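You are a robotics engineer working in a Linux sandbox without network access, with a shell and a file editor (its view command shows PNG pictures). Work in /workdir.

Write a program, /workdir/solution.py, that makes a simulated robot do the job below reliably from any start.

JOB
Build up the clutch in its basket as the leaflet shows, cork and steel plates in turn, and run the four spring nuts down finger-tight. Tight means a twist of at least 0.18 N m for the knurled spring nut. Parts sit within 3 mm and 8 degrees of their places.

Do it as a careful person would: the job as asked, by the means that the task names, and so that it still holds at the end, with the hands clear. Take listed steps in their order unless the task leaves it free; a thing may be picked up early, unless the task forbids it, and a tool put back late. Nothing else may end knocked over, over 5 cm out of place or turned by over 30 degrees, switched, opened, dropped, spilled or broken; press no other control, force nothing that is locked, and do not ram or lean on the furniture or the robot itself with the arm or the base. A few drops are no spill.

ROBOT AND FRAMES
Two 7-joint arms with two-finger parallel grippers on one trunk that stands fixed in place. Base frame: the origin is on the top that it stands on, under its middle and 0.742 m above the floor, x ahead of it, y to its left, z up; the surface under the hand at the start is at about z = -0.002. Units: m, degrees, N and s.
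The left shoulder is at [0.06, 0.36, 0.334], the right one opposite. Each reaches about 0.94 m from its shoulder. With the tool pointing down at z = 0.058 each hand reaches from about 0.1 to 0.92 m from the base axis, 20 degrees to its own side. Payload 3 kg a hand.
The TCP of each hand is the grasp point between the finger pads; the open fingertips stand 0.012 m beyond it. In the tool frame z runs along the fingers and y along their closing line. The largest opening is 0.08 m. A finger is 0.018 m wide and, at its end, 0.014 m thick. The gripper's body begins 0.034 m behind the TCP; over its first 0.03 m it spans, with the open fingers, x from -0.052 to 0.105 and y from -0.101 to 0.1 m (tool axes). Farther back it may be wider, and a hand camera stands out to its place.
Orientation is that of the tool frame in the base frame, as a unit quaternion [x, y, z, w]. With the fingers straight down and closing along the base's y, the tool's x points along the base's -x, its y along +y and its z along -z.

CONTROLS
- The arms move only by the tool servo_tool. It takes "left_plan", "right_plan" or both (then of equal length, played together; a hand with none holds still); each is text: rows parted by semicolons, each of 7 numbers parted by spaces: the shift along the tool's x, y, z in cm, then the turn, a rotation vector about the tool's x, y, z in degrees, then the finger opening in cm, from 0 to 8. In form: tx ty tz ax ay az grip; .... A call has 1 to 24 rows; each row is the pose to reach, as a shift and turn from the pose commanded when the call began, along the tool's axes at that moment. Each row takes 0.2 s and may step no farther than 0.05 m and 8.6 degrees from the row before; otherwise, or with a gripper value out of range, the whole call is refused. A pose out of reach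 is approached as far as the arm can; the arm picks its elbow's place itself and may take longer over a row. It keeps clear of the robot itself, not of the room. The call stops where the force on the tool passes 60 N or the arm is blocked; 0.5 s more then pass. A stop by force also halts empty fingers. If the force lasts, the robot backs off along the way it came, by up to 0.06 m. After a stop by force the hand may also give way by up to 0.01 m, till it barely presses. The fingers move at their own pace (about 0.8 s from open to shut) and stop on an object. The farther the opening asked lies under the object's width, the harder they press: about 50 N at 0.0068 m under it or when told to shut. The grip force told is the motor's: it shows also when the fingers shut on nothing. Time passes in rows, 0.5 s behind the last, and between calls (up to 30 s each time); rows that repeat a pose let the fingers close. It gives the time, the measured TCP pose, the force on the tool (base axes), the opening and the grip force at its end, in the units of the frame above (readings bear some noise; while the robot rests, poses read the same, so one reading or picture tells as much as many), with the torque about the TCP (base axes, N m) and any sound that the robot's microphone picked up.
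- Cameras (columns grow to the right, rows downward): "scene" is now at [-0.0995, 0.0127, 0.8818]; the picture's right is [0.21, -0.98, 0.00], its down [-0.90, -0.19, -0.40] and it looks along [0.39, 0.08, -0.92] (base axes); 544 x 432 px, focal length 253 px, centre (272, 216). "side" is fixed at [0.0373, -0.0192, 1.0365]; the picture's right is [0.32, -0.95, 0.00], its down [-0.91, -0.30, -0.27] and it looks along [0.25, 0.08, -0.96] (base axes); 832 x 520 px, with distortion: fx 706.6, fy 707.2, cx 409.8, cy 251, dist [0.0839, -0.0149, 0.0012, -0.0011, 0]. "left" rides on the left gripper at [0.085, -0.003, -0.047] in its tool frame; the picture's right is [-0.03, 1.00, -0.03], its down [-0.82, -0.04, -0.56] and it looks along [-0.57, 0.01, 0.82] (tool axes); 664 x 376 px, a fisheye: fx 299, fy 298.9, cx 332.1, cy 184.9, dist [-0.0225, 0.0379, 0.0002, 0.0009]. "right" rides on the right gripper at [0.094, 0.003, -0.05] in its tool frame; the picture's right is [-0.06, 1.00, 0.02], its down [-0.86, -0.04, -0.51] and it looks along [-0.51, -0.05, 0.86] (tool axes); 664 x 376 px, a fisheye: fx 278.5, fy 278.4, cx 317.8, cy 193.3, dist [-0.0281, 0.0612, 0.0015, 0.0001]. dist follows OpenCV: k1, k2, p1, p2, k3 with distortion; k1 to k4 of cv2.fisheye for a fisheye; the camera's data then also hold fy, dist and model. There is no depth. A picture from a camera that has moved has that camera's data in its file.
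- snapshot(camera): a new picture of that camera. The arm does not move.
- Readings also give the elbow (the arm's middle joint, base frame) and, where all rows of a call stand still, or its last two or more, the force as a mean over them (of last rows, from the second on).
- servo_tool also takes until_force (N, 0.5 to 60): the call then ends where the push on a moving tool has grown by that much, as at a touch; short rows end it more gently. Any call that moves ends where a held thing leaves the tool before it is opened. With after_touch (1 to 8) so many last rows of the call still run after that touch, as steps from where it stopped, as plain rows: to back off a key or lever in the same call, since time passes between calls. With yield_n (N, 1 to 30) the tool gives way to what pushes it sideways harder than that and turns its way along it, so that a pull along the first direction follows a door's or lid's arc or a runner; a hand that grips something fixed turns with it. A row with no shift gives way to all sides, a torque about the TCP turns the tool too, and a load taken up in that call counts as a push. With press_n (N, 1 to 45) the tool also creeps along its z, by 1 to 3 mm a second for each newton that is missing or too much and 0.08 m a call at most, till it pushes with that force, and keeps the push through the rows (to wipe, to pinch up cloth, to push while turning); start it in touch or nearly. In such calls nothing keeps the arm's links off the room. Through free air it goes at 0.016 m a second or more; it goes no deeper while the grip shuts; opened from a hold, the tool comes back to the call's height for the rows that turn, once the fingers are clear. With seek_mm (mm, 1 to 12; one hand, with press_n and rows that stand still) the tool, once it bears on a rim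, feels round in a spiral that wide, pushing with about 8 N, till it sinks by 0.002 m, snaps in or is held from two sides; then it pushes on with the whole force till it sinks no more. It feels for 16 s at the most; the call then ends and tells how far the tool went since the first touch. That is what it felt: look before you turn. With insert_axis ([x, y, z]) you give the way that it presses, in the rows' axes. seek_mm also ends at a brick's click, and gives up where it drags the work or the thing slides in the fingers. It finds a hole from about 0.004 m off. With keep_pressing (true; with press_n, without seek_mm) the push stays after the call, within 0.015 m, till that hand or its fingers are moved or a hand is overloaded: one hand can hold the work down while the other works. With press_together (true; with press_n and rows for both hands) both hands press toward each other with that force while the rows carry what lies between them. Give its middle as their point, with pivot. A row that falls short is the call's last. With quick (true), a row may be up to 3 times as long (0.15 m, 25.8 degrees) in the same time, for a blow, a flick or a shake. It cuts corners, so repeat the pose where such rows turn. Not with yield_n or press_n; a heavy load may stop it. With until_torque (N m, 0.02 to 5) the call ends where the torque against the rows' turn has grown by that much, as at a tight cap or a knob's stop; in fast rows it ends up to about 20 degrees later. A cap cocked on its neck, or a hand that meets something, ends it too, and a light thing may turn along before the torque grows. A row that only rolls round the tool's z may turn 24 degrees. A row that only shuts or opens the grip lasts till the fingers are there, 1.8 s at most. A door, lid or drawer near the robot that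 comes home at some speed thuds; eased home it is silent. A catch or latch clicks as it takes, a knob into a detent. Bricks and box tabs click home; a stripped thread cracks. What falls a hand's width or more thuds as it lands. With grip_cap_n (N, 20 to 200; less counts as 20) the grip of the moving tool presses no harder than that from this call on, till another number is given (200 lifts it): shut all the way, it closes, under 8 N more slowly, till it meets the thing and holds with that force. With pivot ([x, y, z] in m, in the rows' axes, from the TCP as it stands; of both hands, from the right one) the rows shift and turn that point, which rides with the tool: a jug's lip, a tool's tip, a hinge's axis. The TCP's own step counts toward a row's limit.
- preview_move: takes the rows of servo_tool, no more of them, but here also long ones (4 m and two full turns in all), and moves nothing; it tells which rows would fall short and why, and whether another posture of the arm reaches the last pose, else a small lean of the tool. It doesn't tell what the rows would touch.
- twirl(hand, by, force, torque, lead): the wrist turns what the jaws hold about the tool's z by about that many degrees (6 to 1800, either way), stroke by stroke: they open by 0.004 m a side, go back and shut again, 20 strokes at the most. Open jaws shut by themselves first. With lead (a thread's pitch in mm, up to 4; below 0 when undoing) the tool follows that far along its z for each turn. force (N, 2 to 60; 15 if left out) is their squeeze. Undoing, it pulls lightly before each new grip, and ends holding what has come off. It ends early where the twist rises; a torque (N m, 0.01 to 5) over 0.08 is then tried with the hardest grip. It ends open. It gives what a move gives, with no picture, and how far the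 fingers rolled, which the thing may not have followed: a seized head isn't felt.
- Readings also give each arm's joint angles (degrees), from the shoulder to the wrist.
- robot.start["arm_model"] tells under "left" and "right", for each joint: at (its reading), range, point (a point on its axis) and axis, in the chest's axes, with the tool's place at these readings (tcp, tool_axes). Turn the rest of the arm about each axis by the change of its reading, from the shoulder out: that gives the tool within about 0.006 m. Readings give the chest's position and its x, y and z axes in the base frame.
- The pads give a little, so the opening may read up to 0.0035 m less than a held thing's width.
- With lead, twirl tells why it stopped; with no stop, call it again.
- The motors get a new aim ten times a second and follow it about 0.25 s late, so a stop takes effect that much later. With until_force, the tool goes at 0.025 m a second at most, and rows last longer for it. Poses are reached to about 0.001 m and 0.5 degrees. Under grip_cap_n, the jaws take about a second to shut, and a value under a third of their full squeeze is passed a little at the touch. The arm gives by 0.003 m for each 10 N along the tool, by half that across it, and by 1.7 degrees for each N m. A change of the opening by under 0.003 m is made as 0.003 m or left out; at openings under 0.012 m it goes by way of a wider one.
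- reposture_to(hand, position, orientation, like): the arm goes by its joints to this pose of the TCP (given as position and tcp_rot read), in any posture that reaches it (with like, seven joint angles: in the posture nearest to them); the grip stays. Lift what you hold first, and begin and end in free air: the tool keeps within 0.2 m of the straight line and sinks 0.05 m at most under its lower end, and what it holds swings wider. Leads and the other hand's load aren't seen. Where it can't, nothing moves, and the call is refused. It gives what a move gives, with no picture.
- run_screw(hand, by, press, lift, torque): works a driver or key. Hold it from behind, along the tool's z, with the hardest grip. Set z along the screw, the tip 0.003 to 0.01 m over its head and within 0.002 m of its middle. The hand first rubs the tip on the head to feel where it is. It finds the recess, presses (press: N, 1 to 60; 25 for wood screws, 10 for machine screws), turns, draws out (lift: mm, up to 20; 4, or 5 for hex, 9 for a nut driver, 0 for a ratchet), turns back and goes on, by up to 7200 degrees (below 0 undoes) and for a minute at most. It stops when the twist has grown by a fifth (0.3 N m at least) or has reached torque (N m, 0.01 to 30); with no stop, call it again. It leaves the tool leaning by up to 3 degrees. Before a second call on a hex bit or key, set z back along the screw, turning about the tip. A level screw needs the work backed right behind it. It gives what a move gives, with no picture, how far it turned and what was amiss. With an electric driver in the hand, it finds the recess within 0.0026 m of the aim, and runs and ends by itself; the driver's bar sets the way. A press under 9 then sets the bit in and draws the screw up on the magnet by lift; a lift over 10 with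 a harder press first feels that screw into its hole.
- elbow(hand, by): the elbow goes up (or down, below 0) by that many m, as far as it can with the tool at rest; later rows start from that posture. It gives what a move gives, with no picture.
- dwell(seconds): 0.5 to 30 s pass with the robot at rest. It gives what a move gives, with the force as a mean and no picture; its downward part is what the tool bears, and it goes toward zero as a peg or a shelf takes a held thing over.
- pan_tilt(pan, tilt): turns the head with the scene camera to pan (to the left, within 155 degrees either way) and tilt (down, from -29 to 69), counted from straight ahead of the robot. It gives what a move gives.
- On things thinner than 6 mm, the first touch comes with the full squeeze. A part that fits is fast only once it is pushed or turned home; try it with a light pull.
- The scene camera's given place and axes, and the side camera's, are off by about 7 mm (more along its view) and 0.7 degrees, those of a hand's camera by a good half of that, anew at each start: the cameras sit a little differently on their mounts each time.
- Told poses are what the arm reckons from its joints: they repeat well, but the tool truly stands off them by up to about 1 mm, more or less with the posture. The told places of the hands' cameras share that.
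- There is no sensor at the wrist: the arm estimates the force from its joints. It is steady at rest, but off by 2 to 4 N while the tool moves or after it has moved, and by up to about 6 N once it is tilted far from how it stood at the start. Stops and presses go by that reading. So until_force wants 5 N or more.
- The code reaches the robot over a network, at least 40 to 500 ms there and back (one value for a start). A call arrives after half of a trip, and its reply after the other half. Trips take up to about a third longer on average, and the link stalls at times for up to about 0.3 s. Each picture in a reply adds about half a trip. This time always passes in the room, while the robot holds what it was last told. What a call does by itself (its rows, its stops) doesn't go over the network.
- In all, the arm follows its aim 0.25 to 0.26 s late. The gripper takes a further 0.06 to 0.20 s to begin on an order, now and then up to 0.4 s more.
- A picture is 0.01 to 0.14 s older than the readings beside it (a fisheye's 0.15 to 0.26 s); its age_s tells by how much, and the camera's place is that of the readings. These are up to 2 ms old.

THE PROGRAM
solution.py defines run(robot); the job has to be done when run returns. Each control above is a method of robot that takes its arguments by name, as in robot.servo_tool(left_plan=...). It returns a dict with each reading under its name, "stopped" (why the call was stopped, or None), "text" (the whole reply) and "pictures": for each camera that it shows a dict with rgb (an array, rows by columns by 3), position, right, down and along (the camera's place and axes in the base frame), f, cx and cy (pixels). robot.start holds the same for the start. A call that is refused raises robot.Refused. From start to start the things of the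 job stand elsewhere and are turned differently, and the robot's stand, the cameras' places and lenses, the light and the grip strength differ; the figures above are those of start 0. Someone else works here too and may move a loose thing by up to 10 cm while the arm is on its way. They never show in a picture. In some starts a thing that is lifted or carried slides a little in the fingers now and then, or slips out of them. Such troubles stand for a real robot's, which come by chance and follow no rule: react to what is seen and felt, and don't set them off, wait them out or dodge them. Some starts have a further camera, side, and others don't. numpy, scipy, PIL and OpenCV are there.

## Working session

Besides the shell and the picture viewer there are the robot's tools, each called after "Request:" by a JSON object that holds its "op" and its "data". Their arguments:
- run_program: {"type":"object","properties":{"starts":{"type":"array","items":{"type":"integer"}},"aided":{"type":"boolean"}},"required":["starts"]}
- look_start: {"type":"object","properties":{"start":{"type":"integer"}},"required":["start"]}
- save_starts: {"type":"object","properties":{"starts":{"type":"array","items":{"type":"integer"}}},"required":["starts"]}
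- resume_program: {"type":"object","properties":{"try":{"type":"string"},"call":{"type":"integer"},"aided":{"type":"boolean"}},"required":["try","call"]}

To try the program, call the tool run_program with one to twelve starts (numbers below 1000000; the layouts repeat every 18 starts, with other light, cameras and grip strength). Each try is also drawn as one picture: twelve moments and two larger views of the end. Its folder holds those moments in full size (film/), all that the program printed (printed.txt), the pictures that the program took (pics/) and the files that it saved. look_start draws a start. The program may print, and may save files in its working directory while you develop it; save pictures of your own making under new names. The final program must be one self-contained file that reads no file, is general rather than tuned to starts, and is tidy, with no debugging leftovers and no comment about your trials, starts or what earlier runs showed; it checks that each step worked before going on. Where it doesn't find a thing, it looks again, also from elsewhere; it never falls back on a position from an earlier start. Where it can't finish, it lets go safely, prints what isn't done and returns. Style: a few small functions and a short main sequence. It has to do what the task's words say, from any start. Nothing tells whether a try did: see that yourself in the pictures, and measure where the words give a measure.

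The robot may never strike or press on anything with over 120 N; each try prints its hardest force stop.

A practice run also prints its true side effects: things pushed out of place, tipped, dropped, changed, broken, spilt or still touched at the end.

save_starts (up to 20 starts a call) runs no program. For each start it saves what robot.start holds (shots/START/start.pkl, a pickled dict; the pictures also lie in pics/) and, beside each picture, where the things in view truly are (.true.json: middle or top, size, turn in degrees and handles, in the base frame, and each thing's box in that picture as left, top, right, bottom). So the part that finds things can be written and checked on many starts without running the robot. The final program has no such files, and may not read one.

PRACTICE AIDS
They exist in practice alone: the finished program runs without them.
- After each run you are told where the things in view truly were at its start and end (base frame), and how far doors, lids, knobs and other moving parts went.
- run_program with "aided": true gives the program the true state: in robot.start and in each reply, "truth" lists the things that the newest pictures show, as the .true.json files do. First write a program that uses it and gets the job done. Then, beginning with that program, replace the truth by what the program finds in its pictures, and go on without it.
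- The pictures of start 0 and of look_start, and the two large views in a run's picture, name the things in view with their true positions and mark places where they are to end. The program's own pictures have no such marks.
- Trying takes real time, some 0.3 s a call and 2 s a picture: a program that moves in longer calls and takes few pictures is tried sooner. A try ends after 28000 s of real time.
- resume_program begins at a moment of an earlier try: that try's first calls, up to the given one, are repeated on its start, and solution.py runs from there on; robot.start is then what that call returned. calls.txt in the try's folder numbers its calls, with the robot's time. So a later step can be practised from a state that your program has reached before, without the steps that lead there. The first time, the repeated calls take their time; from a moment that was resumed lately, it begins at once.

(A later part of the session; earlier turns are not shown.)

View /workdir/v/a.png

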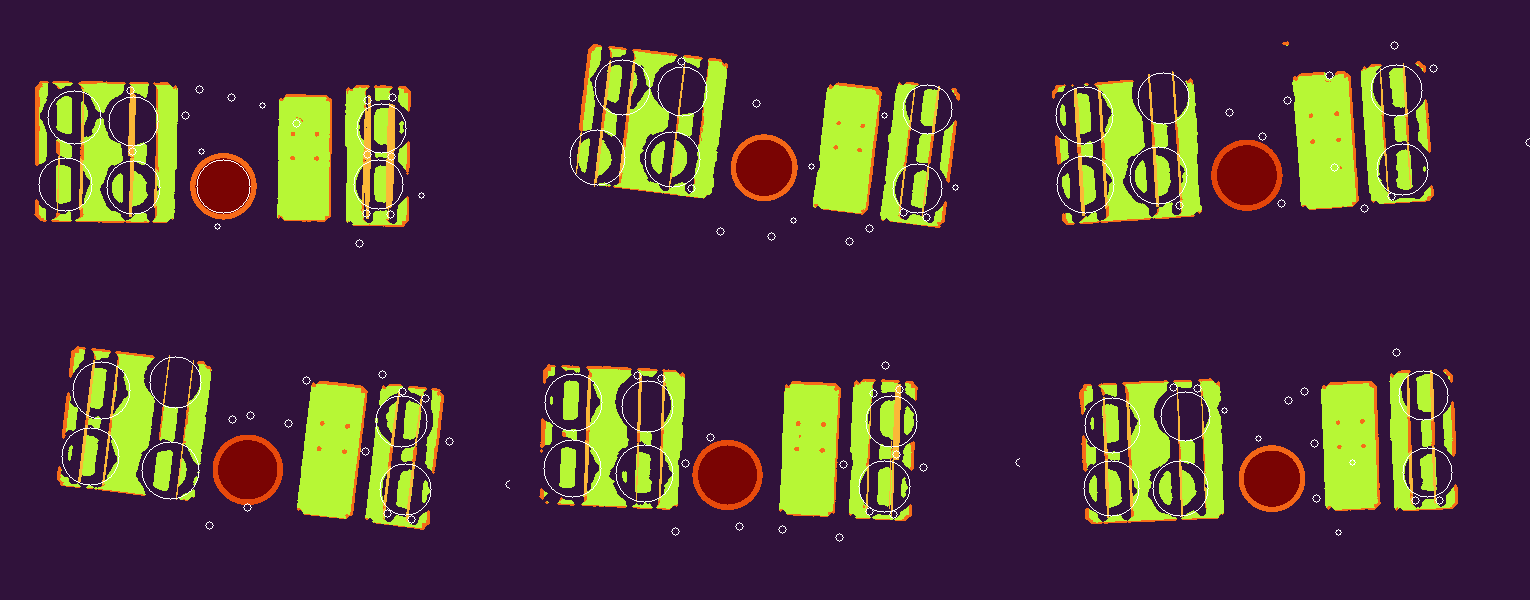

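```bash
cd /workdir && ls src dev runs | head -150 && cat src/10_head.py src/20_camera.py src/30_models.py
```

```text
dev:
V0.pkl
base0.py
build.sh
cal.pkl
cam0.py
collect.py
data.py
kit.pkl
mont.py
sol.py
spy.py
t1.py
t2.py
t3.py
t4.py
t5.py
t6.py
t_cal.py
t_cal2.py
t_cal3.py
t_cal4.py
test1.py
test1b.py
test2.py
test3.py
test4.py

runs:
003_start0
004_start0
005_start0
006_start0
007_start0
007_start1
007_start2
007_start4
008_start19
008_start21
008_start23
008_start24
008_start26
008_start28
008_start29
008_start30
008_start32
008_start33
008_start35
008_start37
009_start0
009_start21
009_start4
010_start4
011_start0
011_start21
011_start4
012_start0
013_start0
014_start0
015_start0
016_start0

src:
10_head.py
20_camera.py
30_models.py
40_fit.py
45_find.py
50_arm.py
60_bench.py
"""Builds up a multi-plate clutch in its basket and runs its spring nuts down.

Lengths are millimetres and angles are degrees; only the robot's interface uses metres.
"""
import copy
import itertools
from dataclasses import dataclass, field, replace

import cv2
import numpy as np
from scipy import ndimage
from scipy.optimize import least_squares
from scipy.spatial.transform import Rotation

cv2.setNumThreads(1)

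UP = np.array([0.0, 0.0, 1.0])


class Trouble(Exception):
    """A step did not work."""


# ---------------------------------------------------------------- geometry

def unit(v):
    return v / (np.linalg.norm(v, axis=-1, keepdims=True) + 1e-12)


def toward(angle):
    """Level unit vector(s) at that azimuth."""
    a = np.radians(angle)
    return np.stack([np.cos(a), np.sin(a), np.zeros_like(a)], -1)


def azimuth(v):
    return np.degrees(np.arctan2(v[1], v[0]))


def wrap(angle, period=360):
    return (angle + period / 2) % period - period / 2


def apart(a, b):
    """Level distance."""
    return np.linalg.norm(np.asarray(a)[..., :2] - np.asarray(b)[..., :2], axis=-1)


def at_height(p, z):
    return np.array([p[0], p[1], z], float)


def turn(x=0.0, y=0.0, z=0.0):
    return Rotation.from_rotvec([x, y, z], degrees=True).as_matrix()


def turn_of(matrix):
    return Rotation.from_matrix(matrix).as_rotvec(degrees=True)


def downward(heading, pitch=0.0):
    """Tool axes with the fingers down and the camera facing heading; pitch raises the camera."""
    return turn(z=heading) @ turn(y=180 + pitch)


@dataclass(frozen=True)
class Pose:
    p: np.ndarray
    R: np.ndarray = field(default_factory=lambda: np.eye(3))
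    scale: float = 1.0

    def __call__(self, points):
        return self.p + self.scale * np.asarray(points, float) @ self.R.T

    def __matmul__(self, other):
        return Pose(self(other.p), self.R @ other.R, self.scale * other.scale)

    def inverse(self):
        return Pose(-self.p @ self.R / self.scale, self.R.T, 1 / self.scale)

    def shifted(self, by):
        return replace(self, p=self.p + by)

    def spun(self, angle):
        return replace(self, R=self.R @ turn(z=angle))

    @property
    def heading(self):
        return azimuth(self.R[:, 1]) - 90

    @property
    def tilt(self):
        return np.degrees(np.arccos(np.clip(self.R[2, 2], -1, 1)))


def angle_between(a, b):
    return np.linalg.norm(turn_of(a.R.T @ b.R))


def by_score(result):
    return result[-1]


# ---------------------------------------------------------------- hand cameras

LUMA_CHROMA = np.array([[0.33, 0.34, 0.33], [0.8, -0.8, 0.0], [0.4, 0.4, -0.8]], np.float32)
FINGER_PIECES = [[(0, 10), (15, 10), (15, -6), (0, -14)],
                 [(15, -6), (7, -6), (16, -24), (28, -22)],
                 [(28, -22), (12, -22), (0, -45), (28, -45)]]


class View:
    """A picture of a hand's fisheye camera and the pose it was taken from."""

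    def __init__(self, picture, tool, opening):
        self.rgb, self.tool, self.opening = picture["rgb"], tool, opening
        axes = np.array([picture["right"], picture["down"], picture["along"]]).T
        self.told = Pose(np.array(picture["position"]) * 1000, turn(*turn_of(axes)))
        self.eye = self.told
        self.focal = np.array([picture["f"], picture.get("fy", picture["f"])])
        self.centre = np.array([picture["cx"], picture["cy"]])
        self.lens = [*picture["dist"][::-1], 1.0]
        self.free = np.ones(self.rgb.shape[:2], np.uint8)

    def correct(self, mount, gains):
        """Applies the camera's true mount and white balance, and masks the fingers."""
        self.eye = self.told @ mount
        self.rgb = np.clip(self.rgb * gains + 0.5, 0, 255 * gains.min()).astype(np.uint8)
        rows, columns = np.indices(self.free.shape)
        self.free[np.hypot(columns - self.centre[0], rows - self.centre[1]) > 305] = 0
        for side, piece in itertools.product((-1, 1), FINGER_PIECES):
            self.hide(self.tool([(x, side * (self.opening / 2 + y), z) for y, z in piece for x in (-10, 10)]))
        return self

    def hide(self, points):
        cv2.fillConvexPoly(self.free, cv2.convexHull(self.project(points).round().astype(np.int32)), 0)

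    def project(self, points):
        q = (points - self.eye.p) @ self.eye.R
        across = np.hypot(q[..., 0], q[..., 1]) + 1e-9
        angle = np.arctan2(across, q[..., 2])
        return q[..., :2] * (angle * np.polyval(self.lens, angle ** 2) / across)[..., None] * self.focal + self.centre

    def rays(self, pixels):
        """Directions in the camera's own axes."""
        m = (pixels - self.centre) / self.focal
        table = np.linspace(0, 1.6, 800)
        angle = np.interp(np.linalg.norm(m, axis=-1), table * np.polyval(self.lens, table ** 2), table)[..., None]
        return np.concatenate([unit(m) * np.sin(angle), np.cos(angle)], -1)

    def colours(self, pixels):
        return cv2.remap(self.rgb, pixels.astype(np.float32), None, cv2.INTER_CUBIC,
                         borderMode=cv2.BORDER_REPLICATE).astype(np.float32)

    def sees(self, pixels):
        flat = pixels.astype(np.float32).reshape(-1, pixels.shape[-2], 2)
        return cv2.remap(self.free, flat, None, cv2.INTER_NEAREST).reshape(pixels.shape[:-1]) > 0

    def edges(self, points, tangents, reach):
        """For each model point the best edge across it: its pixel, normal and a weight from 0 to 1."""
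        pixels = self.project(points)
        along = unit(self.project(points + 0.1 * tangents) - pixels)
        normal = along[:, ::-1] * [1, -1]
        steps = np.arange(-reach - 1, reach + 1.1, 0.5)
        line = pixels[:, None] + steps[:, None] * normal[:, None]
        profile = np.mean([self.colours(line + k * along[:, None]) for k in (-1, 0, 1)], 0) @ LUMA_CHROMA.T
        slope = np.linalg.norm(profile[:, 2:] - profile[:, :-2], axis=-1)
        slope = ndimage.gaussian_filter1d(slope, 0.6, axis=1)
        before, middle, after = slope[:, :-2], slope[:, 1:-1], slope[:, 2:]
        peaks = middle * (middle >= before) * (middle > after)
        best = np.arange(len(points)), np.argmax(np.sqrt(peaks) * np.exp(-(steps[2:-2] / reach) ** 2), 1)
        bend = np.minimum(before[best] + after[best] - 2 * middle[best], -1e-3)
        offset = steps[2:-2][best[1]] + np.clip(0.25 * (before[best] - after[best]) / bend, -0.5, 0.5)
        found = pixels + offset[:, None] * normal
        weight = np.clip((peaks[best] - 3) / 9, 0, 1) * self.sees(pixels) * self.sees(found)
        return found, normal, weight


def matched_rays(views):
    """Rays to the same feature in two views, as arrays: first view, its ray, second view, its ray."""
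    sift = cv2.SIFT_create(1200, contrastThreshold=0.02, enable_precise_upscale=True)
    features = []
    for view in views:
        keys, codes = sift.detectAndCompute(cv2.cvtColor(view.rgb, cv2.COLOR_RGB2GRAY), None)
        features.append((np.array([k.pt for k in keys]), np.sqrt(codes / codes.sum(1, keepdims=True))))
    rows = []
    for (i, (pa, ca)), (j, (pb, cb)) in itertools.combinations(enumerate(features), 2):
        rows += [(i, *pa[m.queryIdx], j, *pb[m.trainIdx])
                 for m, second in cv2.BFMatcher().knnMatch(ca, cb, k=2) if m.distance < 0.8 * second.distance]
    rows = np.array(rows)
    rows = rows[apart(rows[:, 1:3], rows[:, 4:]) > 3]
    return rows[:, 0].astype(int), views[0].rays(rows[:, 1:3]), rows[:, 3].astype(int), views[0].rays(rows[:, 4:])


def cross_rays(eyes, matches):
    """How many pixels each pair of rays misses by, where they meet, and the sine of their angle."""
    places, axes = np.array([e.p for e in eyes]), np.array([e.R for e in eyes])
    i, a, j, b = matches
    a, b, base = np.einsum("nij,nj->ni", axes[i], a), np.einsum("nij,nj->ni", axes[j], b), places[j] - places[i]
    na, nb, both = np.cross(base, a), np.cross(base, b), np.cross(a, b)
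    miss = 290 * (na * b).sum(1) / np.sqrt((na ** 2 + nb ** 2).sum(1) + 1e-9)
    sine = np.linalg.norm(both, axis=1) + 1e-9
    return miss, places[i] + a * ((nb * both).sum(1) / sine ** 2)[:, None], sine


def pad_edges():
    """Edges of the fully opened finger pads, in the tool's axes."""
    return join(*[line for s in (-1, 1) for line in (segment((9, 49.2 * s, -3), (9, 49.2 * s, 7), 6),
                                                      segment((9, 42 * s, 9.3), (9, 47 * s, 9.3), 6))])


def calibrate(views):
    """The camera's true mount and white balance from overlapping views, and a point cloud of the bench."""
    def mount(x):
        return Pose(x[:3], turn(*x[3:]))

    def ray_misses(x):
        return cross_rays([v.told @ mount(x) for v in views], matches)[0]

    def on_tool(x):
        riding.eye = seat @ mount(x)
        return riding

    matches, x = matched_rays(views), np.zeros(6)
    for tolerance in (3, 1, 0.4):
        x = least_squares(ray_misses, x, loss="cauchy", f_scale=tolerance).x

    seats = [v.tool.inverse() @ v.told for v in views]
    seat = Pose(np.mean([s.p for s in seats], 0), Rotation.from_matrix([s.R for s in seats]).mean().as_matrix())
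    riding = copy.copy(views[0])
    riding.rgb = (sum(v.rgb.astype(np.uint16) for v in views) // len(views)).astype(np.uint8)
    points, tangents = pad_edges()

    def all_misses(x):
        rays = ray_misses(x) / 0.4
        pads = weight * ((on_tool(x).project(points) - found) * normal).sum(1)
        return np.r_[np.sign(rays) * np.sqrt(np.log1p(rays ** 2) * 60 / len(rays)), 3 * pads]

    for reach in (14, 5, 3):
        found, normal, weight = on_tool(x).edges(points, tangents, reach)
        x = least_squares(all_misses, x).x
    miss, cloud, sine = cross_rays([v.told @ mount(x) for v in views], matches)
    pixels = np.concatenate([v.rgb[::8, 60:-60:8].reshape(-1, 3) for v in views]).astype(float)
    pixels = pixels[(pixels.min(1) > 60) & (pixels.max(1) < 240) & (pixels.max(1) < 1.6 * pixels.min(1))]
    grey = np.median(pixels / pixels.mean(1, keepdims=True), 0)
    return mount(x), grey.min() / grey, cloud[(abs(miss) < 0.7) & (sine > 0.25)]


# ---------------------------------------------------------------- shapes of the parts
# An outline gives points on a part's visible edges and their tangents, for an eye in the part's
# own frame: z along its axis, zero at its underside. All of it grows with the kit's scale.

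TRAY_TOP, RAIL_TOP, PEG_TOP = 15.0, 19.0, 22.0
RING_OUT, RING_IN = 49.7, 38.0
TAB_OUT, TOOTH_IN = 55.5, 34.7
CORK_TOP, STEEL_TOP = 3.0, 2.0
PLATE_FACE, PLATE_RIM, BOSS_TOP, BOSS_RADIUS = 4.8, 5.5, 16.6, 13.2
WALL_IN, WALL_OUT, WALL_TOP = 51.8, 55.5, 44.0
HUB_FLOOR, HUB_TOP = 27.0, 40.0
POST_CIRCLE, POST_TOP, STUD_TOP = 27.7, 63.0, 76.0
SPRING_RADIUS, SPRING_TOP = 7.75, 20.0
NUT_RADIUS, NUT_TOP = 8.4, 11.0
HEAD_RADIUS, STEM_RADIUS, STEM_TOP, BUTTON_TOP = 9.3, 3.85, 10.5, 20.0


def join(*outlines):
    return tuple(np.concatenate(column) for column in zip(*outlines))


def segment(a, b, count):
    return np.linspace(a, b, count), np.tile(unit(np.subtract(b, a)), (count, 1))


def arc(radius, z, angles, centre=(0, 0, 0)):
    angles = np.ravel(angles).astype(float)
    return radius * toward(angles) + z * UP + centre, toward(angles + 90)


def circle(radius, z, count, centre=(0, 0, 0)):
    return arc(radius, z, (np.arange(count) + 0.5) * 360 / count, centre)


def repeated(count, *outlines):
    points, tangents = join(*outlines)
    return join(*[(points @ R.T, tangents @ R.T) for R in (turn(z=k * 360 / count) for k in range(count))])


def rim(radius, low, high, angles, eye, inner=False):
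    """Where a round wall meets what lies behind it: its foot where the wall shows, else its top."""
    points, tangents = arc(radius, high, angles)
    points[(toward(np.ravel(angles)) @ eye > radius) != inner, 2] = low
    return points, tangents


def flanks(radius, low, high, count, eye, centre=(0, 0, 0)):
    sight = eye - centre
    half = np.degrees(np.arccos(min(radius / np.hypot(*sight[:2]), 1)))
    feet = radius * toward(azimuth(sight) + np.array([-half, half])) + centre
    return join(*[segment(foot + low * UP, foot + high * UP, count) for foot in feet])


def spokes(period, offsets):
    return np.add.outer(np.arange(0, 360, period), offsets)


CORK_MARKS = repeated(8, segment((TAB_OUT, -3.5, 2.3), (TAB_OUT, 3.5, 2.3), 3),
                      *[segment((51.7, y, 2.3), (53.8, y, 2.3), 2) for y in (-5.6, 5.6)])
STEEL_MARKS = repeated(12, segment((TOOTH_IN, -1.6, STEEL_TOP), (TOOTH_IN, 1.6, STEEL_TOP), 2),
                       arc(RING_IN, STEEL_TOP, [12, 18]),
                       *[segment((36.3, y, 1.5), (37, y, 1.5), 1) for y in (-3.6, 3.6)])
PLATE_MARKS = repeated(4, circle(5.15, PLATE_FACE, 12, (POST_CIRCLE, 0, 0)))
BASKET_MARKS = repeated(8, arc(WALL_IN, WALL_TOP, np.arange(12.5, 35, 5)), arc(WALL_OUT, WALL_TOP, np.arange(12.5, 35, 5)),
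                        *[segment((52.3, y, WALL_TOP), (53.7, y, WALL_TOP), 2) for y in (-8.2, 8.2)])


def cork_outline(eye):
    return join(CORK_MARKS, arc(RING_OUT, CORK_TOP, spokes(45, [10, 19, 26, 35])),
                rim(RING_IN, 0.7, 2.3, spokes(15, [7.5]), eye, inner=True))


def steel_outline(eye):
    return join(STEEL_MARKS, circle(RING_OUT, STEEL_TOP, 48))


def plate_outline(eye):
    return join(PLATE_MARKS, rim(RING_OUT, 0.5, PLATE_RIM - 0.5, spokes(10, [5]), eye), circle(4.5, BOSS_TOP, 12))


def basket_outline(eye):
    posts = [flanks(4.5, HUB_TOP + 3, POST_TOP - 3, 5, eye, POST_CIRCLE * toward(a)) for a in range(0, 360, 90)]
    return join(BASKET_MARKS, repeated(6, segment((-3, 9.3, HUB_TOP), (3, 9.3, HUB_TOP), 3)), *posts)


def turned_outline(eye, drums, bore=None):
    """The visible edges of stacked drums, each given as radius, foot and top."""
    pieces = [circle(bore, z, 10) for z, shows in ((0, eye[2] < 0), (drums[-1][2], eye[2] > drums[-1][2])) if bore and shows]
    for radius, low, high in drums:
        pieces.append(flanks(radius, low + 1.5, high - 1.5, int((high - low) / 2.5), eye))
        for z, shows in ((low, eye[2] < low), (high, eye[2] > high)):
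            pieces.append(circle(radius, z, 20) if shows else arc(radius, z, azimuth(eye) + np.linspace(-72, 72, 9)))
    points, tangents = join(*pieces)
    sight = points[:, None] + unit(eye - points)[:, None] * np.arange(1, 25)[:, None]
    hidden = np.any([(apart(sight, (0, 0)) < radius - 0.3) & (sight[..., 2] > low) & (sight[..., 2] < high)
                     for radius, low, high in drums], (0, 2))
    return points[~hidden], tangents[~hidden]


def spring_outline(eye):
    return turned_outline(eye, [(SPRING_RADIUS, 0, SPRING_TOP)], 5.3)


def nut_outline(eye):
    return turned_outline(eye, [(NUT_RADIUS, 0, NUT_TOP)], 2.9)


def button_outline(eye):
    return turned_outline(eye, [(STEM_RADIUS, 0, STEM_TOP), (HEAD_RADIUS, STEM_TOP, BUTTON_TOP)])


@dataclass(frozen=True, eq=False)
class Kind:
    """A sort of part. The jaws close across span (from its axis), with their tips at level."""
    name: str
    outline: object
    radius: float
    height: float
    span: tuple
    level: float
    period: float = 15
    marks: tuple = None

    @property
    def width(self):
        return self.span[1] - self.span[0]


CORK = Kind("cork plate", cork_outline, TAB_OUT, CORK_TOP, (37.0, TAB_OUT), -2.0, 45, CORK_MARKS)
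STEEL = Kind("steel plate", steel_outline, RING_OUT, STEEL_TOP, (TOOTH_IN, RING_OUT), -2.0, 30, STEEL_MARKS)
PLATE = Kind("pressure plate", plate_outline, RING_OUT, PLATE_RIM, (-BOSS_RADIUS, BOSS_RADIUS), 7.5, 90, PLATE_MARKS)
BUTTON = Kind("thrust button", button_outline, HEAD_RADIUS, BUTTON_TOP, (-HEAD_RADIUS, HEAD_RADIUS), 12.5)
SPRING = Kind("spring", spring_outline, SPRING_RADIUS, SPRING_TOP, (-SPRING_RADIUS, SPRING_RADIUS), 9.0)
NUT = Kind("spring nut", nut_outline, NUT_RADIUS, NUT_TOP, (-NUT_RADIUS, NUT_RADIUS), 3.5)


@dataclass(eq=False)
class Part:
    kind: Kind
    pose: Pose

    @property
    def middle(self):
        return self.pose([0, 0, self.kind.height / 2])

    def hull(self):
        return self.pose(np.concatenate([circle(self.kind.radius, z, 24)[0] for z in (0, self.kind.height)]))
```

```bash
cd /workdir && cat src/40_fit.py src/45_find.py
```

```text
# ---------------------------------------------------------------- measuring

def nudged(pose, step):
    return Pose(pose.p + step[:3], turn(*step[3:6]) @ pose.R, pose.scale * (1 + step[6]))


def fit(views, outline, pose, shift=(5, 5, 5), lean=0.0, spin=10.0, grow=0.0, reaches=(5, 3, 2, 2)):
    """Moves a pose until the outline lies on the views' edges, about as far as the bounds allow.

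    Gives the pose and the share of the outline that was found.
    """
    bounds = np.array([*shift, lean, lean, spin, grow]) + 1e-6
    probes = np.diag([0.1] * 6 + [0.001])
    moved, support = np.zeros(7), 0.0
    for reach in reaches:
        rows, seen = [], 0
        for view in views:
            points, tangents = outline(pose.inverse()(view.eye.p))
            pixels = view.project(pose(points))
            found, normal, weight = view.edges(pose(points), tangents @ pose.R.T, reach)
            slopes = [((view.project(nudged(pose, d)(points)) - pixels) * normal).sum(1) / d.sum() for d in probes]
            rows.append(np.column_stack([*slopes, ((found - pixels) * normal).sum(1), weight]))
            seen += max(view.sees(pixels).sum(), 0.3 * len(points))
        rows = np.concatenate(rows)
        slopes, miss, weight = rows[:, :7], rows[:, 7], rows[:, 8]
        step = np.zeros(7)
        for tolerance in np.geomspace(reach, 0.5, 6):
            trust = weight / (1 + ((miss - slopes @ step) / tolerance) ** 2)
            step = np.linalg.solve(slopes.T * trust @ slopes + np.diag(bounds ** -2),
                                   slopes.T @ (trust * miss) - moved / bounds ** 2)
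        pose, moved = nudged(pose, step), moved + step
        support = (weight * np.exp(-(miss - slopes @ step) ** 2)).sum() / seen
    return pose, support


def tints(colours):
    """How warm, how red and how blue each colour is, from 0 to 1."""
    red, green, blue = np.moveaxis(colours, -1, 0)
    warmth, redness = (red - blue) / (red + blue + 20), (red - green) / (red + green + 20)
    return np.clip([(warmth - 0.05) / 0.08, (redness - 0.15) / 0.1, (-warmth - 0.12) / 0.1], 0, 1)


class Chart:
    """A level grid on which views are laid out as seen from above."""

    def __init__(self, low, high, pitch):
        self.low, self.pitch = np.array(low[:2], float), pitch
        self.xy = np.stack(np.meshgrid(*[np.arange(a, b, pitch, dtype=float) for a, b in zip(low[:2], high[:2])],
                                       indexing="ij"), -1)

    def picture(self, view, z):
        """The view's colours on the grid at that height, and where they are of use."""
        pixels = view.project(np.dstack([self.xy, np.full(self.xy.shape[:2], z)]))
        return view.colours(pixels), view.sees(pixels) & (apart(self.xy, view.eye.p) < 1.7 * (view.eye.p[2] - z))

    def cells(self, points):
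        index = np.round((np.asarray(points)[..., :2] - self.low) / self.pitch).astype(int)
        return tuple(np.moveaxis(np.clip(index, 0, np.array(self.xy.shape[:2]) - 1), -1, 0))

    def grain(self, views, z):
        """Edge directions that the views agree on at that height, as doubled angles."""
        total, count = 0, 0.5
        for view in views:
            colours, good = self.picture(view, z)
            tones = cv2.GaussianBlur(colours @ LUMA_CHROMA.T, (0, 0), 0.7)
            slope = ((np.gradient(tones, axis=0) + 1j * np.gradient(tones, axis=1)) ** 2).sum(-1)
            total, count = total + good * slope / (abs(slope) + 60), count + good
        return total / count

    def vote(self, views, z):
        """The tints at that height, averaged over the views."""
        total, count = 0, 0
        for view in views:
            colours, good = self.picture(view, z)
            total, count = total + good * tints(colours), count + good
        return total / np.maximum(count, 2.5)

    def peaks(self, score, spacing, least):
        tops = (score == ndimage.maximum_filter(score, int(2 * spacing / self.pitch))) & (score > least)
        return sorted(zip(score[tops], self.xy[tops]), key=lambda top: -top[0])

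    def circles(self, grain, radii):
        """How well circles of these radii about each cell follow the grain."""
        span = np.arange(-int(64 / self.pitch), int(64 / self.pitch) + 1) * self.pitch
        around = np.add.outer(span, 1j * span)
        band = sum(np.exp(-((abs(around) - r) / self.pitch) ** 2) for r in radii)
        kernel = band * np.exp(2j * np.angle(around)) / band.sum()
        return sum(cv2.filter2D(part(grain).astype(np.float32), -1, part(kernel)) for part in (np.real, np.imag))

    def best_turn(self, grain, marks, centre, period, scales):
        """The pose about centre at which the marks follow the grain best, and how well."""
        points, tangents = (v[:, 0] + 1j * v[:, 1] for v in marks)
        shifts = np.add.outer([-1, 0, 1], [-1j, 0, 1j]).ravel() * self.pitch
        angle, scale, shift = (a.reshape(-1, 1) for a in np.meshgrid(np.arange(0, period, 1.5), scales, shifts))
        spin = np.exp(1j * np.radians(angle))
        placed = complex(*centre[:2]) + shift + scale * spin * points
        score = -(grain[self.cells(np.dstack([placed.real, placed.imag]))] / (spin * tangents) ** 2).real.mean(1)
        k = np.argmax(score)
        return Pose(centre + [shift[k, 0].real, shift[k, 0].imag, 0], turn(z=angle[k, 0]), scale[k, 0]), score[k]


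def facing(views, point, most=5):
    """The nearest views that show the point."""
    showing = [v for v in views if v.sees(v.project(point[None]))[0]]
    return sorted(showing or views, key=lambda v: np.linalg.norm(v.eye.p - point))[:most]


# ---------------------------------------------------------------- finding things

BENCH_AREA = (20, -500), (620, 520)


def find_basket(views, cloud):
    """The basket's pose: on the table top, with a post on its x axis, at the kit's scale."""
    chart = Chart(*BENCH_AREA, 1.5)
    racked = np.median(cloud[abs(cloud[:, 2] - 15) < 35, 2])
    grain = chart.grain(views, racked)
    scale = max(np.arange(0.92, 1.15, 0.02), key=lambda k: sum(
        score for score, _ in chart.peaks(chart.circles(grain, [RING_IN * k, RING_OUT * k]), 60, 0)[:5]))
    table = racked - RAIL_TOP - CORK_TOP
    grain = chart.grain(views, table + WALL_TOP * scale)
    rounds = chart.peaks(chart.circles(grain, [WALL_IN * scale, WALL_OUT * scale]), 60, 0)[:4]
    pose, score = max((chart.best_turn(grain, BASKET_MARKS, at_height(xy, table), 45, [scale]) for _, xy in rounds), key=by_score)
    if score < 0.25:
        raise Trouble("the basket is not in sight")
    return max((fit(facing(views, pose.p, 10), basket_outline, pose.spun(a), grow=0.03) for a in (0, 45, 90, 135)), key=by_score)[0]


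class Leaflet:
    """The slanted sheet behind the work."""

    def __init__(self, cloud, basket):
        x, y, z = (cloud - basket.p).T
        points = cloud[(x > 120) & (x < 550) & (abs(y) < 300) & (z > 35)]
        self.slant = np.array([np.median(points[:, 0] - 0.6 * points[:, 2]), 0, 0.6])
        self.slant = least_squares(lambda slant: self.gap(points, slant), self.slant, loss="cauchy", f_scale=3).x
        self.ends = np.percentile(points[abs(self.gap(points)) < 6, 1], [1, 99]) + [-30, 30]

    def gap(self, points, slant=None):
        """How far the points lie in front of its plane."""
        slant = self.slant if slant is None else slant
        return slant[0] + points[..., 1:] @ slant[1:] - points[..., 0]

    def covers(self, point):
        return self.gap(point) < 0 and self.ends[0] < point[1] < self.ends[1]


def find_plates(views, basket):
    """The loose cork, steel and pressure plates."""
    chart, found = Chart(*BENCH_AREA, 1.5), []
    for z in basket.p[2] + np.array([21.5]):
        grain = chart.grain(views, z)
        for _, xy in chart.peaks(chart.circles(grain, basket.scale * np.array([RING_IN, RING_OUT])), 30, 0.25):
            turns = {kind: chart.best_turn(grain, kind.marks, at_height(xy, z - 2.5), kind.period, [basket.scale])
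                     for kind in (CORK, STEEL, PLATE)}
            kind = max(turns, key=lambda kind: turns[kind][1])
            pose, support = fit(facing(views, at_height(xy, z), 8), kind.outline, turns[kind][0])
            if support > 0.45:
                found.append(Part(kind, pose))
    return found


def find_spots(views, basket):
    """Small red or golden things, as rough guesses of springs and nuts."""
    chart, scores, reds = Chart(*BENCH_AREA, 2), [], []
    levels = basket.p[2] + np.arange(6, 27, 5)
    distance = np.hypot(*np.mgrid[-10:11, -10:11]) * chart.pitch
    for z in levels:
        warm, red, _ = chart.vote(views, z)
        warm = ndimage.convolve(warm - ndimage.grey_opening(warm, size=(19, 1)), (distance < 7) / (distance < 7).sum())
        scores.append(warm - 0.5 * ndimage.maximum_filter(warm, footprint=abs(distance - 18.5) < 1.5))
        reds.append(ndimage.uniform_filter(red, 5))
    spots = []
    for _, xy in chart.peaks(np.max(scores, 0), 12, 0.35):
        layer = np.argmax([score[chart.cells(xy)] for score in scores])
        kind = SPRING if reds[layer][chart.cells(xy)] > 0.4 else NUT
        spots.append(Part(kind, Pose(at_height(xy, levels[layer] - kind.height / 2), scale=basket.scale)))
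    return spots


def fixture_heights(chart, views, basket, parts):
    """A height map of the blue racks and tray with their rails and pegs, and of the basket."""
    slabs = ndimage.binary_opening(chart.vote(views, basket.p[2] + 11)[2] > 0.5, iterations=1)
    slabs = ndimage.binary_fill_holes(ndimage.binary_closing(slabs, iterations=2))
    raised = slabs & (chart.vote(views, basket.p[2] + RAIL_TOP)[2] < 0.4)
    under_parts = np.any([apart(chart.xy, part.middle) < part.kind.radius * basket.scale + 3 for part in parts], 0)
    end = np.round(33 * toward(wrap(basket.heading, 90))[1::-1]).astype(int)
    line = cv2.line(np.zeros((67, 67), np.uint8), 33 - end, 33 + end, 1)
    covered = (slabs | under_parts) & (chart.vote(views, basket.p[2] + RAIL_TOP)[2] < 0.4)
    rails = ndimage.binary_opening(covered, line)
    heights = np.select([raised & ~under_parts, rails, slabs], [PEG_TOP, RAIL_TOP, TRAY_TOP], 0.0)
    towers = [(0 * UP, 66, 22), (0 * UP, WALL_OUT, WALL_TOP + 2), (0 * UP, BOSS_RADIUS, 67)]
    for centre, radius, top in towers + [(POST_CIRCLE * toward(a), 9, STUD_TOP) for a in range(0, 360, 90)]:
        heights[apart(chart.xy, basket(centre)) < radius * basket.scale] = top * basket.scale
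    return basket.p[2] + heights
```

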